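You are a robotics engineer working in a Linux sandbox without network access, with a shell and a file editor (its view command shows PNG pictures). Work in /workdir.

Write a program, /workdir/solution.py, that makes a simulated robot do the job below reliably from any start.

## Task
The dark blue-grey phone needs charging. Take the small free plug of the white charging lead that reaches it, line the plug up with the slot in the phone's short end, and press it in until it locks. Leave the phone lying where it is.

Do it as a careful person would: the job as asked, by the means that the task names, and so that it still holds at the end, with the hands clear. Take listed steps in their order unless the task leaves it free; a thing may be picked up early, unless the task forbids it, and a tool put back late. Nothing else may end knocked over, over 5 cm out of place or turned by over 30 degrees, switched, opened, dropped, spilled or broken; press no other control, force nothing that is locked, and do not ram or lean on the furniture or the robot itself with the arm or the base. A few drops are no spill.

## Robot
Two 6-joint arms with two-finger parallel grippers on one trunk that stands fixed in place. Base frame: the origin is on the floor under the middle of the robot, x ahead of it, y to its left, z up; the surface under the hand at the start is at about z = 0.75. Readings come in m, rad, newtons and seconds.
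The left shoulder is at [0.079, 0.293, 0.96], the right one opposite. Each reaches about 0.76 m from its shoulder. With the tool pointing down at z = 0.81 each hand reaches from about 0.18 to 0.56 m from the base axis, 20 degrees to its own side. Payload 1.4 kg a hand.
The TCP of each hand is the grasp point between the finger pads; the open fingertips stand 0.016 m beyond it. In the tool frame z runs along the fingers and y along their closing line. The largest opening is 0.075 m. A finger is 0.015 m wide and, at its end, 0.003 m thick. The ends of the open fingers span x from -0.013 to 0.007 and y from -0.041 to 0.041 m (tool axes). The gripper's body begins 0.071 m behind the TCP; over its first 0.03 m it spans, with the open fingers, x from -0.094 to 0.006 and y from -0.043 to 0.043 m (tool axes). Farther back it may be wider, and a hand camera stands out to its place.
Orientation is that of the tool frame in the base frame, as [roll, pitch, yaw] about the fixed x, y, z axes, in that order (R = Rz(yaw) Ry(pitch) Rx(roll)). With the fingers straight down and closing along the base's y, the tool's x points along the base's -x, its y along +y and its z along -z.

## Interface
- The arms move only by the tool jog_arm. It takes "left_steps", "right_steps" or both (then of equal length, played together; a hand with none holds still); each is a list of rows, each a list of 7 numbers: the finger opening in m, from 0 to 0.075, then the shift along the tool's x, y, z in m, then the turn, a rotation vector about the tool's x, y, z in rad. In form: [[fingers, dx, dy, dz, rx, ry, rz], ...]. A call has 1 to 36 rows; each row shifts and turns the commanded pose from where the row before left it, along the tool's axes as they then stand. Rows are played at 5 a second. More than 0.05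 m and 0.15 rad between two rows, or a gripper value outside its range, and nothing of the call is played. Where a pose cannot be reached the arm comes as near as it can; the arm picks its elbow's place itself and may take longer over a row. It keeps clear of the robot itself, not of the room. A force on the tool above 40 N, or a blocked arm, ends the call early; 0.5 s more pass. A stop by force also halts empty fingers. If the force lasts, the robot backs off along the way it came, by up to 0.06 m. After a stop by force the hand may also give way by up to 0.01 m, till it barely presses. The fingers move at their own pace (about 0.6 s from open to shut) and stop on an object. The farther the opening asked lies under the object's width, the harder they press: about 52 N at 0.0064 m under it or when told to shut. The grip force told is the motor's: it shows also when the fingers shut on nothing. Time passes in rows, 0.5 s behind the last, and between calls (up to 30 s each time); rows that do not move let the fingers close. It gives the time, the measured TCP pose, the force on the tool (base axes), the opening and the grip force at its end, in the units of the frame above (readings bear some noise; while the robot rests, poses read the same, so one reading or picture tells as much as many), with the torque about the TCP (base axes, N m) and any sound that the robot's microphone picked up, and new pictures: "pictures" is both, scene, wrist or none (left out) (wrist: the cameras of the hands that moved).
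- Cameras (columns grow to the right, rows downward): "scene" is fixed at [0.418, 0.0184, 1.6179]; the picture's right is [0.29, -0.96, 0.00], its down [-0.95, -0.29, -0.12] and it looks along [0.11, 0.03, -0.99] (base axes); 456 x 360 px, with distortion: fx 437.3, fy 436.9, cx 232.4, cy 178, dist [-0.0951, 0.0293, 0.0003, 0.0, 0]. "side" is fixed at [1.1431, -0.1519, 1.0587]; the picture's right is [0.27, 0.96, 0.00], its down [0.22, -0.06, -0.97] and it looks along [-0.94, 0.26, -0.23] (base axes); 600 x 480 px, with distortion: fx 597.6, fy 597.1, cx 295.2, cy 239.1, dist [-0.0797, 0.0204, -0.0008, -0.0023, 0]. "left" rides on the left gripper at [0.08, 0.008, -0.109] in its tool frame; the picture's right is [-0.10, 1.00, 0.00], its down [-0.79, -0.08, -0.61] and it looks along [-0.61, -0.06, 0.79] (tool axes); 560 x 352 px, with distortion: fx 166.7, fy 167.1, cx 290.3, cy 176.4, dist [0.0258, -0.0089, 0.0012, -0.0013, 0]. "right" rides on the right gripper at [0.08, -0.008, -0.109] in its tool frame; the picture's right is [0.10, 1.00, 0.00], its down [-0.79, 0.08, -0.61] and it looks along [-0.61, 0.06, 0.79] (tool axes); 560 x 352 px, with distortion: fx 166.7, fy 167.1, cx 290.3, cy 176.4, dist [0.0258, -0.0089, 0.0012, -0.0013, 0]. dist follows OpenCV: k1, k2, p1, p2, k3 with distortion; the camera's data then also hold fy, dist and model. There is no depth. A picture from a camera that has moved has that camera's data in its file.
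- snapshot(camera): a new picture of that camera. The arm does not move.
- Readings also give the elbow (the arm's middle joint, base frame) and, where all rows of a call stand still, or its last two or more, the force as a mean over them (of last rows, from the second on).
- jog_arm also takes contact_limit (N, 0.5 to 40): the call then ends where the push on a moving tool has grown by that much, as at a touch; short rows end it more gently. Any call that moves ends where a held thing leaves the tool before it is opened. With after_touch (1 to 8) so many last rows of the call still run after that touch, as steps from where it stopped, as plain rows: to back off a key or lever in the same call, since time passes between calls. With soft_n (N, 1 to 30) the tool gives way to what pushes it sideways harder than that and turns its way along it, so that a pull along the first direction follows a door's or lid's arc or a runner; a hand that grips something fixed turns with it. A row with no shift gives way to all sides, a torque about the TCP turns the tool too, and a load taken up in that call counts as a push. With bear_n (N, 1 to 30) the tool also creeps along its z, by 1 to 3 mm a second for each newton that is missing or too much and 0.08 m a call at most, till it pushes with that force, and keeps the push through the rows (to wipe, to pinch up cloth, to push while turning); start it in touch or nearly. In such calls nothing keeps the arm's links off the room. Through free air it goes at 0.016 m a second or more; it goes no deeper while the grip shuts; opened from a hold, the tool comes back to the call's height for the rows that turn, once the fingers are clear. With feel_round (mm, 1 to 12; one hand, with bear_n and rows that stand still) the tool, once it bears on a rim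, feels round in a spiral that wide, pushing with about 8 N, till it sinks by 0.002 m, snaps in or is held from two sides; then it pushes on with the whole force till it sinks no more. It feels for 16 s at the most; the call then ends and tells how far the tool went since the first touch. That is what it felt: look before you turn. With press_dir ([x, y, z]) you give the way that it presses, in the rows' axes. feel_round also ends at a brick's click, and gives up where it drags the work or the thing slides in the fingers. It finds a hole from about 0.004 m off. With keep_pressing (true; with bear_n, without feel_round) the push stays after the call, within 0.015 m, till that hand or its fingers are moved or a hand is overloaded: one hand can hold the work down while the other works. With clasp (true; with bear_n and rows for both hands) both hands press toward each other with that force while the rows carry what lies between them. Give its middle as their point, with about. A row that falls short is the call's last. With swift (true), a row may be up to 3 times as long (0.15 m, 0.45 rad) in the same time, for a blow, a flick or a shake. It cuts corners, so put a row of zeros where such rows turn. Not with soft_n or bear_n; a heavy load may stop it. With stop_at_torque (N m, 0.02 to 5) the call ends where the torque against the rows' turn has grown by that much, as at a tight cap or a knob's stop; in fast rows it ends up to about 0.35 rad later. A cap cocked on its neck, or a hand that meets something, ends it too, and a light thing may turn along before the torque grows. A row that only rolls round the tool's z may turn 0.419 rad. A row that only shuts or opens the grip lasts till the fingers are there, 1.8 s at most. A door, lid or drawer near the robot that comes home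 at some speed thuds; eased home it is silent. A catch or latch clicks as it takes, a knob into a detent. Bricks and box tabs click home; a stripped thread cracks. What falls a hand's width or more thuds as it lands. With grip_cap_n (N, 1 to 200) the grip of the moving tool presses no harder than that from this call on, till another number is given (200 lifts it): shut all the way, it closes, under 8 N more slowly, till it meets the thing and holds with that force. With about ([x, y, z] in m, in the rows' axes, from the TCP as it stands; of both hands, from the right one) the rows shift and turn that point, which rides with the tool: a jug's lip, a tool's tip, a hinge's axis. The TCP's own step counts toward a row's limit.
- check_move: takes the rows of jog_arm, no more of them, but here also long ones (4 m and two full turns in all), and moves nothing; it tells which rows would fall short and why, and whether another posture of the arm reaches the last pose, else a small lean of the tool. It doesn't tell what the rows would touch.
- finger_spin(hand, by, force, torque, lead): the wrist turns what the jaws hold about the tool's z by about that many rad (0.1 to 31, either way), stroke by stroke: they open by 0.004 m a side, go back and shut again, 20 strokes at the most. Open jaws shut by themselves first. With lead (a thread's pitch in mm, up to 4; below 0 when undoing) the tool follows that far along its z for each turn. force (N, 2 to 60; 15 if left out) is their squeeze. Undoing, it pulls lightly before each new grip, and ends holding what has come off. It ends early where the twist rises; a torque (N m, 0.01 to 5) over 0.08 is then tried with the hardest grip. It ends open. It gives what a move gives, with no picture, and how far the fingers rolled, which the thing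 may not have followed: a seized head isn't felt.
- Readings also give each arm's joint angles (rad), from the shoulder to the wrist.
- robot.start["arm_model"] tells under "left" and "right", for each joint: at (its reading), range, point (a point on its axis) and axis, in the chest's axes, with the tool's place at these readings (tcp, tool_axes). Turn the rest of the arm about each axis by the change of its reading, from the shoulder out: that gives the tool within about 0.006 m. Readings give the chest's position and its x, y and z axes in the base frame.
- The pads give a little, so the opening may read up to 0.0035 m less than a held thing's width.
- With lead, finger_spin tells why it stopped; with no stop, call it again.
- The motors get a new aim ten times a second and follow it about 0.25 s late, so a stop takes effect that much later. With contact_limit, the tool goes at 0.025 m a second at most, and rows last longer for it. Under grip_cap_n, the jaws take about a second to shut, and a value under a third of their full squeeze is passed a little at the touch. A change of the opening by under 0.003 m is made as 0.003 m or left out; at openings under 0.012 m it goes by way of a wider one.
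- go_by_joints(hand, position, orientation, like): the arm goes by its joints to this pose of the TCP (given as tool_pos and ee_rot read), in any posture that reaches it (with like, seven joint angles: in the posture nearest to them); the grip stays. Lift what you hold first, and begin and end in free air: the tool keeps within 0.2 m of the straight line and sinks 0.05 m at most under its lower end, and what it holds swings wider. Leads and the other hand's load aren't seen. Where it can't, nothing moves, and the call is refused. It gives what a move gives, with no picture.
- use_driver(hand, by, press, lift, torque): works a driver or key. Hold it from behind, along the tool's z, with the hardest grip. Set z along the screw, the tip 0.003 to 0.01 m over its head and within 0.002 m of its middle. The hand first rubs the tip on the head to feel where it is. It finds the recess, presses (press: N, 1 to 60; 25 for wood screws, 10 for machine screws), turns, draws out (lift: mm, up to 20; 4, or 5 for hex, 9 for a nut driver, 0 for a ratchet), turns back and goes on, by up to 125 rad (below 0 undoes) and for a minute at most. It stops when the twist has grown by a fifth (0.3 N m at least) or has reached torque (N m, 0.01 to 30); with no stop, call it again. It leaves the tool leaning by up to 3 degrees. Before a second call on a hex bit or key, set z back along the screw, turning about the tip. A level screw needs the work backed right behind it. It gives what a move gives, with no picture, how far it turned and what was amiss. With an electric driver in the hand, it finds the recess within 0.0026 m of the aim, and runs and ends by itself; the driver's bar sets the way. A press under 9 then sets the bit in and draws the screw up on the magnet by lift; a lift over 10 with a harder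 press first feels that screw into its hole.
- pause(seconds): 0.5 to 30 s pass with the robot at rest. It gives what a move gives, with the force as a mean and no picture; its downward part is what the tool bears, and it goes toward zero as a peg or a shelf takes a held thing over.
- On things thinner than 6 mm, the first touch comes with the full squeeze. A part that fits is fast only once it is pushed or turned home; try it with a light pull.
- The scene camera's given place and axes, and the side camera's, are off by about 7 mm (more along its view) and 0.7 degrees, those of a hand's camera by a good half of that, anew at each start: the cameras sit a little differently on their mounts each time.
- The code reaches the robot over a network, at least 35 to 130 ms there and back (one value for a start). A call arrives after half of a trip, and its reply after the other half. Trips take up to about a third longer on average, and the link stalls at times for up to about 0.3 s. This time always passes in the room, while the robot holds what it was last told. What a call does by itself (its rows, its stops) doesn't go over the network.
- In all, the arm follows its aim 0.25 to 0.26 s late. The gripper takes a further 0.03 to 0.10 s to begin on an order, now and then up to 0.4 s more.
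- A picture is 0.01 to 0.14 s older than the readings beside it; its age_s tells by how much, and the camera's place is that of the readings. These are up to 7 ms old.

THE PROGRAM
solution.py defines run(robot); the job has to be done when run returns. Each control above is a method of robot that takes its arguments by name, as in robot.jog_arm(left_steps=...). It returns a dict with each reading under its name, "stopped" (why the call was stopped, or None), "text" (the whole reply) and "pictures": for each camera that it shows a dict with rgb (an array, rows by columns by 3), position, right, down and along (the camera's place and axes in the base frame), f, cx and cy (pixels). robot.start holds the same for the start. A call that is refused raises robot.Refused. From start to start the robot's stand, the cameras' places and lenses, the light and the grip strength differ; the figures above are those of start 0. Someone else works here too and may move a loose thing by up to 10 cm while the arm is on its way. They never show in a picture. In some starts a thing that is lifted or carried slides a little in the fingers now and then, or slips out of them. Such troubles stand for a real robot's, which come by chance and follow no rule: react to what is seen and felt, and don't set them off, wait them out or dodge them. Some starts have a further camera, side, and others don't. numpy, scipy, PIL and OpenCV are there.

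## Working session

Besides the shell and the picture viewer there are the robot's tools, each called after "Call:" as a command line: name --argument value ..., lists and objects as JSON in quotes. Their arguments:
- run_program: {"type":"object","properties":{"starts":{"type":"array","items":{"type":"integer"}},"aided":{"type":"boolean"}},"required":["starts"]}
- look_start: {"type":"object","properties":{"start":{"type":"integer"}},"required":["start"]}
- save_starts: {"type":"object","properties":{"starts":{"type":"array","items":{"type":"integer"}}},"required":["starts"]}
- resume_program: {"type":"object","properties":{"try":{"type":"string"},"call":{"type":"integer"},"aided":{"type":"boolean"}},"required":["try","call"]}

Start 0 reads:
t: 0.0
left_tool_pos: [0.3491, 0.1861, 0.9505]
left_ee_rot: [3.136, 0.003, -3.141]
left_wrist_force: [-0.5, -0.1, -0.4]
left_moment: [0.01, 0.01, 0.0]
left_width: 0.075
left_grip_force: 0.1
left_joint angles: [0.333, 0.309, 0.0, 1.583, 1.248, 1.578, 0.332]
left_elbow: [0.155, 0.2669, 1.2119]
right_tool_pos: [0.3089, -0.1281, 0.9996]
right_ee_rot: [-3.138, 0.005, -3.138]
right_wrist_force: [-0.3, 0.5, -0.1]
right_moment: [0.0, -0.05, -0.02]
right_width: 0.075
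right_grip_force: 0.1
right_joint angles: [0.534, 0.26, 0.0, 1.45, 1.428, 1.578, 0.531]
right_elbow: [0.136, -0.255, 1.2149]
chest position: [0.0001, 0.0001, 0.96]
chest axes: [[1.0, -0.0002, 0.0], [0.0002, 1.0, 0.0], [0.0, 0.0, 1.0]]
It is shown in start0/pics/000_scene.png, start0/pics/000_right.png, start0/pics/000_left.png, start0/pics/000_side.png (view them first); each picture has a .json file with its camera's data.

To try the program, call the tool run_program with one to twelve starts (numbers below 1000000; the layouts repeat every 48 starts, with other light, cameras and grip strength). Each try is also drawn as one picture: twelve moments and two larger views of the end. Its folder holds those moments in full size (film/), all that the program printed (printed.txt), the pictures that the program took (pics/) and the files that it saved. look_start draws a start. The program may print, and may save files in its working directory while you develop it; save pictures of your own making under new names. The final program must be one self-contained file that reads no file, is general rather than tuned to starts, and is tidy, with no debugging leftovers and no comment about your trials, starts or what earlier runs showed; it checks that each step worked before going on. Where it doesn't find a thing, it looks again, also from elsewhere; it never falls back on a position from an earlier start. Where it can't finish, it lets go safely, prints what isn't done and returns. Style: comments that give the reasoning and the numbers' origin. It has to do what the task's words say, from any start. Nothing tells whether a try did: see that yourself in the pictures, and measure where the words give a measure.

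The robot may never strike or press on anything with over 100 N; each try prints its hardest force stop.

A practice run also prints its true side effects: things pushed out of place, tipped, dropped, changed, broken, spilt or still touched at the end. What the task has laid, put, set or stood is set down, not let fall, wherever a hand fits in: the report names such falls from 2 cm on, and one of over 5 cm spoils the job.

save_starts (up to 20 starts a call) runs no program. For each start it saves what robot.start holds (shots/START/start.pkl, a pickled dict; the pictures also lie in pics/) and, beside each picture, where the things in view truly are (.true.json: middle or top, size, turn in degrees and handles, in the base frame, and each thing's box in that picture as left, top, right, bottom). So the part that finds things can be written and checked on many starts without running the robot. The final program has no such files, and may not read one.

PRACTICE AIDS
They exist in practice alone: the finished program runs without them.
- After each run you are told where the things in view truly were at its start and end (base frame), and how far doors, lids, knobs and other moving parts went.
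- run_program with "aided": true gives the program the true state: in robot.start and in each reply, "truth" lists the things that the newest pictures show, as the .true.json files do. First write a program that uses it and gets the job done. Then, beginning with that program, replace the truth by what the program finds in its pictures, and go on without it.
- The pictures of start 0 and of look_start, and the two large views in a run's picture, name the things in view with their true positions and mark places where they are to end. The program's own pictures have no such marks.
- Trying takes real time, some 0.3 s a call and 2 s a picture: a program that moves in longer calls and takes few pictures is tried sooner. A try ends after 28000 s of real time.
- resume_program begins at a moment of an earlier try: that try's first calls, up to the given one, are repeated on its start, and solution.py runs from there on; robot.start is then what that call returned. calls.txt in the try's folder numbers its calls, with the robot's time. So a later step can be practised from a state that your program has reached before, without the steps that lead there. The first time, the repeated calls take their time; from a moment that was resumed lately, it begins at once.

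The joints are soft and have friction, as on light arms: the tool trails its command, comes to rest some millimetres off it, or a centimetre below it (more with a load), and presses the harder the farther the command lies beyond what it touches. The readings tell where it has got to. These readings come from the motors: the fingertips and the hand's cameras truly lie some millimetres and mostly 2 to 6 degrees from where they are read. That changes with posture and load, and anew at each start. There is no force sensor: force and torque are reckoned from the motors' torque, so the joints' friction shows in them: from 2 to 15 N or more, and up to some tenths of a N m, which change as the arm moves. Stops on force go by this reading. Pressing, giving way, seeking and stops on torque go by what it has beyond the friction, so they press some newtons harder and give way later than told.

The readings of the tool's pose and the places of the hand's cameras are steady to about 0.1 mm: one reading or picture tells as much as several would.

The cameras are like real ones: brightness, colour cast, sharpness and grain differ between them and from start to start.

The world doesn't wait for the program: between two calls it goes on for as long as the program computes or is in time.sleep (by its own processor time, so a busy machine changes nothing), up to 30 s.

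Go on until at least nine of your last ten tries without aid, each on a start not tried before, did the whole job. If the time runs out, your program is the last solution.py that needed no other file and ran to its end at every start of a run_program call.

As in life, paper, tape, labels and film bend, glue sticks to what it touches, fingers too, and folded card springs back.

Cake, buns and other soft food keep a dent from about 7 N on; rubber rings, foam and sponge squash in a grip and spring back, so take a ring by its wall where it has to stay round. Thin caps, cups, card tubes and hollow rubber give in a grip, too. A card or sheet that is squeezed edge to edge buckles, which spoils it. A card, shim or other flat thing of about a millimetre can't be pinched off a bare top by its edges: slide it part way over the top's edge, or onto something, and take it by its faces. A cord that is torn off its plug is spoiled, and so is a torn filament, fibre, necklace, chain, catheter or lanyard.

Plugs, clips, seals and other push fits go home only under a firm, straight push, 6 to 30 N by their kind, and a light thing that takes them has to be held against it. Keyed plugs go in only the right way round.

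```bash
cd /workdir; ls -laR . | head -50; cat start0/pics/*.json; nproc; free -g; python3 -c "import cv2, scipy, numpy; print(cv2.__version__, scipy.__version__, numpy.__version__)"; pip list 2>/dev/null
```

```text
.:
total 16
drwxr-xr-x  4 agent agent 4096 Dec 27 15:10 .
drwxr-xr-x 22 root  root  4096 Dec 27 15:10 ..
drwxr-xr-x  2 agent agent 4096 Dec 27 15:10 pics
drwxr-xr-x  3 agent agent 4096 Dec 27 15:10 start0

./pics:
total 8
drwxr-xr-x 2 agent agent 4096 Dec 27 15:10 .
drwxr-xr-x 4 agent agent 4096 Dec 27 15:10 ..

./start0:
total 12
drwxr-xr-x 3 agent agent 4096 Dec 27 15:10 .
drwxr-xr-x 4 agent agent 4096 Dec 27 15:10 ..
drwxr-xr-x 2 agent agent 4096 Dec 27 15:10 pics

./start0/pics:
total 1104
drwxr-xr-x 2 agent agent   4096 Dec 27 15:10 .
drwxr-xr-x 3 agent agent   4096 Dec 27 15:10 ..
-rw-r--r-- 1 agent agent    276 Jan  1  1970 000_left.json
-rw-r--r-- 1 agent agent 246331 Jan  1  1970 000_left.png
-rw-r--r-- 1 agent agent    278 Jan  1  1970 000_right.json
-rw-r--r-- 1 agent agent 243485 Jan  1  1970 000_right.png
-rw-r--r-- 1 agent agent    272 Jan  1  1970 000_scene.json
-rw-r--r-- 1 agent agent 240684 Jan  1  1970 000_scene.png
-rw-r--r-- 1 agent agent    278 Jan  1  1970 000_side.json
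-rw-r--r-- 1 agent agent 365837 Jan  1  1970 000_side.png
{"position": [0.2677, 0.194, 1.0603], "right": [0.0981, 0.9952, 0.0055], "down": [0.7837, -0.0807, 0.6158], "along": [0.6133, -0.0561, -0.7878], "f": 166.7, "cx": 290.3, "cy": 176.4, "fy": 167.1, "dist": [0.0258, -0.0089, 0.0012, -0.0013, 0], "model": "radial", "age_s": 0.03}{"position": [0.2279, -0.1355, 1.1077], "right": [-0.1003, 0.9949, -0.0058], "down": [0.7825, 0.0825, 0.6171], "along": [0.6144, 0.0573, -0.7869], "f": 166.7, "cx": 290.3, "cy": 176.4, "fy": 167.1, "dist": [0.0258, -0.0089, 0.0012, -0.0013, 0], "model": "radial", "age_s": 0.04}{"position": [0.418, 0.0184, 1.6179], "right": [0.2914, -0.9566, 0.0], "down": [-0.9498, -0.2894, -0.1186], "along": [0.1135, 0.0346, -0.9929], "f": 437.3, "cx": 232.4, "cy": 178.0, "fy": 436.9, "dist": [-0.0951, 0.0293, 0.0003, 0.0, 0], "model": "radial", "age_s": 0.057}{"position": [1.1431, -0.1519, 1.0587], "right": [0.2691, 0.9631, 0.0], "down": [0.2173, -0.0607, -0.9742], "along": [-0.9383, 0.2622, -0.2257], "f": 597.6, "cx": 295.2, "cy": 239.1, "fy": 597.1, "dist": [-0.0797, 0.0204, -0.0008, -0.0023, 0], "model": "radial", "age_s": 0.096}2
               total        used        free      shared  buff/cache   available
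Mem:               3           0           3           0           0           3
Swap:              0           0           0
4.12.0 1.16.1 2.3.5
```

View /workdir/start0/pics/000_scene.png

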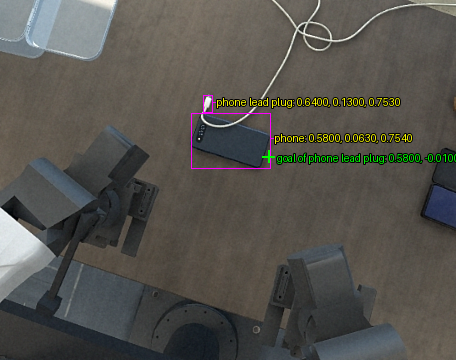

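View /workdir/start0/pics/000_right.png

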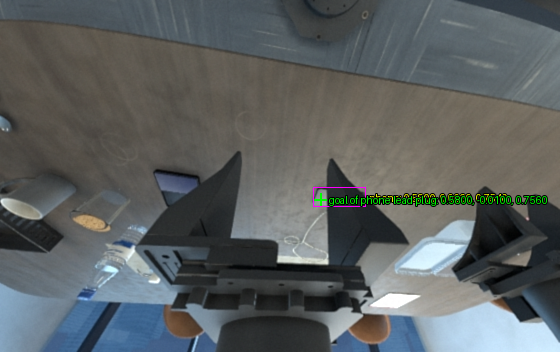

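View /workdir/start0/pics/000_left.png

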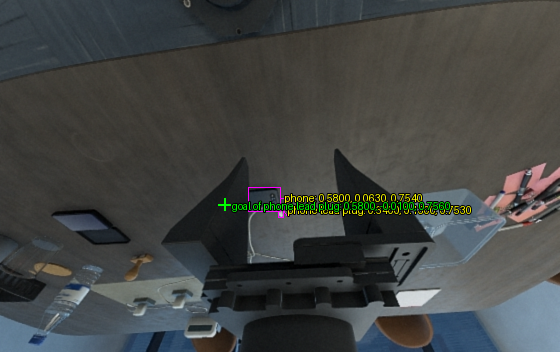

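View /workdir/start0/pics/000_side.png

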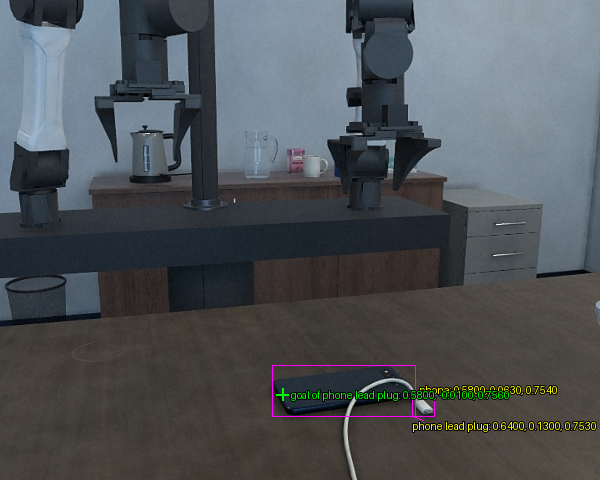

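Call:
save_starts --starts '[0,1,2,3,4,5,6,7,8,9,10,11,12,13,14,15,16,17,18,19]'

```text
shots/0: start.pkl, pics/000_scene.true.json, pics/000_right.true.json, pics/000_left.true.json, pics/000_side.true.json
shots/1: start.pkl, pics/000_scene.true.json, pics/000_right.true.json, pics/000_left.true.json, pics/000_side.true.json
shots/2: start.pkl, pics/000_scene.true.json, pics/000_right.true.json, pics/000_left.true.json, pics/000_side.true.json
shots/3: start.pkl, pics/000_scene.true.json, pics/000_right.true.json, pics/000_left.true.json, pics/000_side.true.json
shots/4: start.pkl, pics/000_scene.true.json, pics/000_right.true.json, pics/000_left.true.json, pics/000_side.true.json
shots/5: start.pkl, pics/000_scene.true.json, pics/000_right.true.json, pics/000_left.true.json, pics/000_side.true.json
shots/6: start.pkl, pics/000_scene.true.json, pics/000_right.true.json, pics/000_left.true.json, pics/000_side.true.json
shots/7: start.pkl, pics/000_scene.true.json, pics/000_right.true.json, pics/000_left.true.json, pics/000_side.true.json
shots/8: start.pkl, pics/000_scene.true.json, pics/000_right.true.json, pics/000_left.true.json, pics/000_side.true.json
shots/9: start.pkl, pics/000_scene.true.json, pics/000_right.true.json, pics/000_left.true.json, pics/000_side.true.json
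shots/10: start.pkl, pics/000_scene.true.json, pics/000_right.true.json, pics/000_left.true.json, pics/000_side.true.json
shots/11: start.pkl, pics/000_scene.true.json, pics/000_right.true.json, pics/000_left.true.json, pics/000_side.true.json
shots/12: start.pkl, pics/000_scene.true.json, pics/000_right.true.json, pics/000_left.true.json, pics/000_side.true.json
shots/13: start.pkl, pics/000_scene.true.json, pics/000_right.true.json, pics/000_left.true.json, pics/000_side.true.json
shots/14: start.pkl, pics/000_scene.true.json, pics/000_right.true.json, pics/000_left.true.json, pics/000_side.true.json
shots/15: start.pkl, pics/000_scene.true.json, pics/000_right.true.json, pics/000_left.true.json, pics/000_side.true.json
shots/16: start.pkl, pics/000_scene.true.json, pics/000_right.true.json, pics/000_left.true.json, pics/000_side.true.json
shots/17: start.pkl, pics/000_scene.true.json, pics/000_right.true.json, pics/000_left.true.json, pics/000_side.true.json
shots/18: start.pkl, pics/000_scene.true.json, pics/000_right.true.json, pics/000_left.true.json, pics/000_side.true.json
shots/19: start.pkl, pics/000_scene.true.json, pics/000_right.true.json, pics/000_left.true.json, pics/000_side.true.json
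```

```bash
cd /workdir; ls shots/0 shots/0/pics; cat shots/0/pics/*.true.json; python3 -c "
import pickle
s=pickle.load(open('shots/0/start.pkl','rb'))
for k,v in s.items():
    if k=='pictures':
        for c,p in v.items(): print(c,{a:(b if a!='rgb' else b.shape) for a,b in p.items()})
    else: print(k,repr(v))
"
```

```text
shots/0:
pics
start.pkl

shots/0/pics:
000_left.json
000_left.png
000_left.true.json
000_right.json
000_right.png
000_right.true.json
000_scene.json
000_scene.png
000_scene.true.json
000_side.json
000_side.png
000_side.true.json
{"time_s": 0.0, "things": [{"name": "phone lead plug", "centre": [0.64, 0.13, 0.753], "size": [0.012, 0.006, 0.033], "yaw": -90.0, "tilt": 90, "foot_top_z": [0.75, 0.756], "box": [278, 209, 283, 217]}, {"name": "phone", "centre": [0.58, 0.063, 0.754], "size": [0.072, 0.009, 0.146], "yaw": 180.0, "tilt": 90, "foot_top_z": [0.75, 0.759], "box": [248, 187, 280, 211]}]}{"time_s": 0.0, "things": [{"name": "phone lead plug", "centre": [0.64, 0.13, 0.753], "size": [0.012, 0.006, 0.033], "yaw": -90.0, "tilt": 90, "foot_top_z": [0.75, 0.756]}, {"name": "phone", "centre": [0.58, 0.063, 0.754], "size": [0.072, 0.009, 0.146], "yaw": 180.0, "tilt": 90, "foot_top_z": [0.75, 0.759], "box": [313, 187, 365, 206]}]}{"time_s": 0.0, "things": [{"name": "phone lead plug", "centre": [0.64, 0.13, 0.753], "size": [0.012, 0.006, 0.033], "yaw": -90.0, "tilt": 90, "foot_top_z": [0.75, 0.756], "box": [203, 95, 212, 112]}, {"name": "phone", "centre": [0.58, 0.063, 0.754], "size": [0.072, 0.009, 0.146], "yaw": 180.0, "tilt": 90, "foot_top_z": [0.75, 0.759], "box": [191, 113, 270, 168]}]}{"time_s": 0.0, "things": [{"name": "phone lead plug", "centre": [0.64, 0.13, 0.753], "size": [0.012, 0.006, 0.033], "yaw": -90.0, "tilt": 90, "foot_top_z": [0.75, 0.756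], "box": [412, 396, 434, 416]}, {"name": "phone", "centre": [0.58, 0.063, 0.754], "size": [0.072, 0.009, 0.146], "yaw": 180.0, "tilt": 90, "foot_top_z": [0.75, 0.759], "box": [272, 365, 415, 416]}]}stopped None
text 't: 0.0\nleft_tool_pos: [0.3491, 0.1861, 0.9505]\nleft_ee_rot: [3.136, 0.003, -3.141]\nleft_wrist_force: [-0.5, -0.1, -0.4]\nleft_moment: [0.01, 0.01, 0.0]\nleft_width: 0.075\nleft_grip_force: 0.1\nleft_joint angles: [0.333, 0.309, 0.0, 1.583, 1.248, 1.578, 0.332]\nleft_elbow: [0.155, 0.2669, 1.2119]\nright_tool_pos: [0.3089, -0.1281, 0.9996]\nright_ee_rot: [-3.138, 0.005, -3.138]\nright_wrist_force: [-0.3, 0.5, -0.1]\nright_moment: [0.0, -0.05, -0.02]\nright_width: 0.075\nright_grip_force: 0.1\nright_joint angles: [0.534, 0.26, 0.0, 1.45, 1.428, 1.578, 0.531]\nright_elbow: [0.136, -0.255, 1.2149]\nchest position: [0.0001, 0.0001, 0.96]\nchest axes: [[1.0, -0.0002, 0.0], [0.0002, 1.0, 0.0], [0.0, 0.0, 1.0]]'
t 0.0
left_tool_pos [0.3491, 0.1861, 0.9505]
left_ee_rot [3.136, 0.003, -3.141]
left_wrist_force [-0.5, -0.1, -0.4]
left_moment [0.01, 0.01, 0.0]
left_width 0.075
left_grip_force 0.1
left_joint angles [0.333, 0.309, 0.0, 1.583, 1.248, 1.578, 0.332]
left_elbow [0.155, 0.2669, 1.2119]
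right_tool_pos [0.3089, -0.1281, 0.9996]
right_ee_rot [-3.138, 0.005, -3.138]
right_wrist_force [-0.3, 0.5, -0.1]
right_moment [0.0, -0.05, -0.02]
right_width 0.075
right_grip_force 0.1
right_joint angles [0.534, 0.26, 0.0, 1.45, 1.428, 1.578, 0.531]
right_elbow [0.136, -0.255, 1.2149]
chest position [0.0001, 0.0001, 0.96]
chest axes [[1.0, -0.0002, 0.0], [0.0002, 1.0, 0.0], [0.0, 0.0, 1.0]]
scene {'position': array([0.418 , 0.0184, 1.6179]), 'right': array([ 0.2914, -0.9566,  0.    ]), 'down': array([-0.9498, -0.2894, -0.1186]), 'along': array([ 0.1135,  0.0346, -0.9929]), 'f': 437.3, 'cx': 232.4, 'cy': 178.0, 'fy': 436.9, 'dist': array([-0.0951,  0.0293,  0.0003,  0.    ,  0.    ]), 'model': 'radial', 'age_s': 0.057, 'rgb': (360, 456, 3)}
right {'position': array([ 0.2279, -0.1355,  1.1077]), 'right': array([-0.1003,  0.9949, -0.0058]), 'down': array([0.7825, 0.0825, 0.6171]), 'along': array([ 0.6144,  0.0573, -0.7869]), 'f': 166.7, 'cx': 290.3, 'cy': 176.4, 'fy': 167.1, 'dist': array([ 0.0258, -0.0089,  0.0012, -0.0013,  0.    ]), 'model': 'radial', 'age_s': 0.04, 'rgb': (352, 560, 3)}
left {'position': array([0.2677, 0.194 , 1.0603]), 'right': array([0.0981, 0.9952, 0.0055]), 'down': array([ 0.7837, -0.0807,  0.6158]), 'along': array([ 0.6133, -0.0561, -0.7878]), 'f': 166.7, 'cx': 290.3, 'cy': 176.4, 'fy': 167.1, 'dist': array([ 0.0258, -0.0089,  0.0012, -0.0013,  0.    ]), 'model': 'radial', 'age_s': 0.03, 'rgb': (352, 560, 3)}
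side {'position': array([ 1.1431, -0.1519,  1.0587]), 'right': array([0.2691, 0.9631, 0.    ]), 'down': array([ 0.2173, -0.0607, -0.9742]), 'along': array([-0.9383,  0.2622, -0.2257]), 'f': 597.6, 'cx': 295.2, 'cy': 239.1, 'fy': 597.1, 'dist': array([-0.0797,  0.0204, -0.0008, -0.0023,  0.    ]), 'model': 'radial', 'age_s': 0.096, 'rgb': (480, 600, 3)}
arm_model {'left': {'at': [0.33249, 0.30805, 0.0, 1.58389, 1.24791, 1.57743, 0.33231], 'range': [[-2.58309, 3.01942], [-1.53589, 2.05949], [0.0, 0.0], [0.03491, 3.05433], [-1.53589, 1.53589], [0.03491, 3.10669], [-2.05949, 2.05949]], 'point': [[0.06, 0.3, -0.0409], [0.0789, 0.2934, 0.0], [0.0789, 0.2934, 0.0], [0.1546, 0.2673, 0.2516], [0.3922, 0.1852, 0.2312], [0.4297, 0.1723, 0.1573], [0.3925, 0.1854, 0.1219]], 'axis': [[0.0, 0.0, -1.0], [0.3265, 0.9452, 0.0], [0.0, 0.0, 0.0], [0.3265, 0.9452, 0.0], [0.3265, 0.9452, 0.0], [0.9452, -0.3265, 0.0018], [-0.0039, -0.0056, 1.0]], 'slides': [False, False, False, False, False, False, False], 'tcp': [0.349, 0.1862, -0.0093], 'tool_axes': [[-1.0, 0.0003, -0.0039], [0.0002, 1.0, 0.0056], [0.0039, 0.0056, -1.0]]}, 'right': {'at': [0.53459, 0.26093, 0.0, 1.45019, 1.42785, 1.57725, 0.53145], 'range': [[-2.58309, 3.01942], [-1.53589, 2.05949], [0.0, 0.0], [0.03491, 3.05433], [-1.53589, 1.53589], [0.03491, 3.10669], [-2.05949, 2.05949]], 'point': [[0.06, -0.3, -0.0409], [0.0772, -0.2898, 0.0], [0.0772, -0.2898, 0.0], [0.1358, -0.2551, 0.2551], [0.3517, -0.1272, 0.2802], [0.3859, -0.107, 0.2063], [0.3521, -0.1273, 0.1709]], 'axis': [[0.0, 0.0, 1.0], [-0.5095, 0.8604, 0.0], [0.0, 0.0, 0.0], [-0.5095, 0.8604, 0.0], [-0.5095, 0.8604, 0.0], [-0.8604, -0.5095, -0.0027], [0.0056, -0.0042, -1.0]], 'slides': [False, False, False, False, False, False, False], 'tcp': [0.3089, -0.128, 0.0397], 'tool_axes':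 [[-1.0, -0.0033, -0.0056], [-0.0033, 1.0, -0.0042], [0.0056, -0.0042, -1.0]]}}
```

Call:
save_starts --starts '[20,21,22,23,24,25,26,27,28,29,30,31,32,33,34,35,36,37,38,39]'

```text
shots/20: start.pkl, pics/000_scene.true.json, pics/000_right.true.json, pics/000_left.true.json, pics/000_side.true.json
shots/21: start.pkl, pics/000_scene.true.json, pics/000_right.true.json, pics/000_left.true.json, pics/000_side.true.json
shots/22: start.pkl, pics/000_scene.true.json, pics/000_right.true.json, pics/000_left.true.json, pics/000_side.true.json
shots/23: start.pkl, pics/000_scene.true.json, pics/000_right.true.json, pics/000_left.true.json, pics/000_side.true.json
shots/24: start.pkl, pics/000_scene.true.json, pics/000_right.true.json, pics/000_left.true.json, pics/000_side.true.json
shots/25: start.pkl, pics/000_scene.true.json, pics/000_right.true.json, pics/000_left.true.json, pics/000_side.true.json
shots/26: start.pkl, pics/000_scene.true.json, pics/000_right.true.json, pics/000_left.true.json, pics/000_side.true.json
shots/27: start.pkl, pics/000_scene.true.json, pics/000_right.true.json, pics/000_left.true.json, pics/000_side.true.json
shots/28: start.pkl, pics/000_scene.true.json, pics/000_right.true.json, pics/000_left.true.json, pics/000_side.true.json
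shots/29: start.pkl, pics/000_scene.true.json, pics/000_right.true.json, pics/000_left.true.json, pics/000_side.true.json
shots/30: start.pkl, pics/000_scene.true.json, pics/000_right.true.json, pics/000_left.true.json, pics/000_side.true.json
shots/31: start.pkl, pics/000_scene.true.json, pics/000_right.true.json, pics/000_left.true.json, pics/000_side.true.json
shots/32: start.pkl, pics/000_scene.true.json, pics/000_right.true.json, pics/000_left.true.json, pics/000_side.true.json
shots/33: start.pkl, pics/000_scene.true.json, pics/000_right.true.json, pics/000_left.true.json, pics/000_side.true.json
shots/34: start.pkl, pics/000_scene.true.json, pics/000_right.true.json, pics/000_left.true.json, pics/000_side.true.json
shots/35: start.pkl, pics/000_scene.true.json, pics/000_right.true.json, pics/000_left.true.json, pics/000_side.true.json
shots/36: start.pkl, pics/000_scene.true.json, pics/000_right.true.json, pics/000_left.true.json, pics/000_side.true.json
shots/37: start.pkl, pics/000_scene.true.json, pics/000_right.true.json, pics/000_left.true.json, pics/000_side.true.json
shots/38: start.pkl, pics/000_scene.true.json, pics/000_right.true.json, pics/000_left.true.json, pics/000_side.true.json
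shots/39: start.pkl, pics/000_scene.true.json, pics/000_right.true.json, pics/000_left.true.json, pics/000_side.true.json
```

Call:
save_starts --starts '[40,41,42,43,44,45,46,47]'

```text
shots/40: start.pkl, pics/000_scene.true.json, pics/000_right.true.json, pics/000_left.true.json, pics/000_side.true.json
shots/41: start.pkl, pics/000_scene.true.json, pics/000_right.true.json, pics/000_left.true.json, pics/000_side.true.json
shots/42: start.pkl, pics/000_scene.true.json, pics/000_right.true.json, pics/000_left.true.json, pics/000_side.true.json
shots/43: start.pkl, pics/000_scene.true.json, pics/000_right.true.json, pics/000_left.true.json, pics/000_side.true.json
shots/44: start.pkl, pics/000_scene.true.json, pics/000_right.true.json, pics/000_left.true.json, pics/000_side.true.json
shots/45: start.pkl, pics/000_scene.true.json, pics/000_right.true.json, pics/000_left.true.json, pics/000_side.true.json
shots/46: start.pkl, pics/000_scene.true.json, pics/000_right.true.json, pics/000_left.true.json, pics/000_side.true.json
shots/47: start.pkl, pics/000_scene.true.json, pics/000_right.true.json, pics/000_left.true.json, pics/000_side.true.json
```

```bash
cd /workdir; mkdir -p dev view; cat > dev/mont.py <<'E'
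import pickle, json, numpy as np, cv2
for k in range(4):
    tiles=[]
    for i in range(12*k,12*k+12):
        s=pickle.load(open(f'shots/{i}/start.pkl','rb'))
        im=s['pictures']['scene']['rgb'][:,:,::-1].copy()
        im=cv2.resize(im,(456,360))
        cv2.putText(im,str(i),(5,25),0,0.8,(0,255,255),2)
        tiles.append(im)
    cv2.imwrite(f'view/m{k}.png',np.vstack([np.hstack(tiles[r*4:r*4+4]) for r in range(3)]))
for i in range(48):
    s=pickle.load(open(f'shots/{i}/start.pkl','rb'))
    t=json.load(open(f'shots/{i}/pics/000_scene.true.json'))['things']
    p=s['pictures']['scene']
    print(i,list(s['pictures'])[3:],p['rgb'].shape[:2],p['position'],p['f'],[(x['name'][-5:],x['centre'],x['size'],x['yaw'],x['tilt']) for x in t])
E
python3 dev/mont.py
```

```text
0 ['side'] (360, 456) [0.418  0.0184 1.6179] 437.3 [(' plug', [0.64, 0.13, 0.753], [0.012, 0.006, 0.033], -90.0, 90), ('phone', [0.58, 0.063, 0.754], [0.072, 0.009, 0.146], 180.0, 90)]Traceback (most recent call last):
  File "/workdir/dev/mont.py", line 15, in <module>
    print(i,list(s['pictures'])[3:],p['rgb'].shape[:2],p['position'],p['f'],[(x['name'][-5:],x['centre'],x['size'],x['yaw'],x['tilt']) for x in t])
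                                                                                                         ~^^^^^^^^
KeyError: 'size'
```

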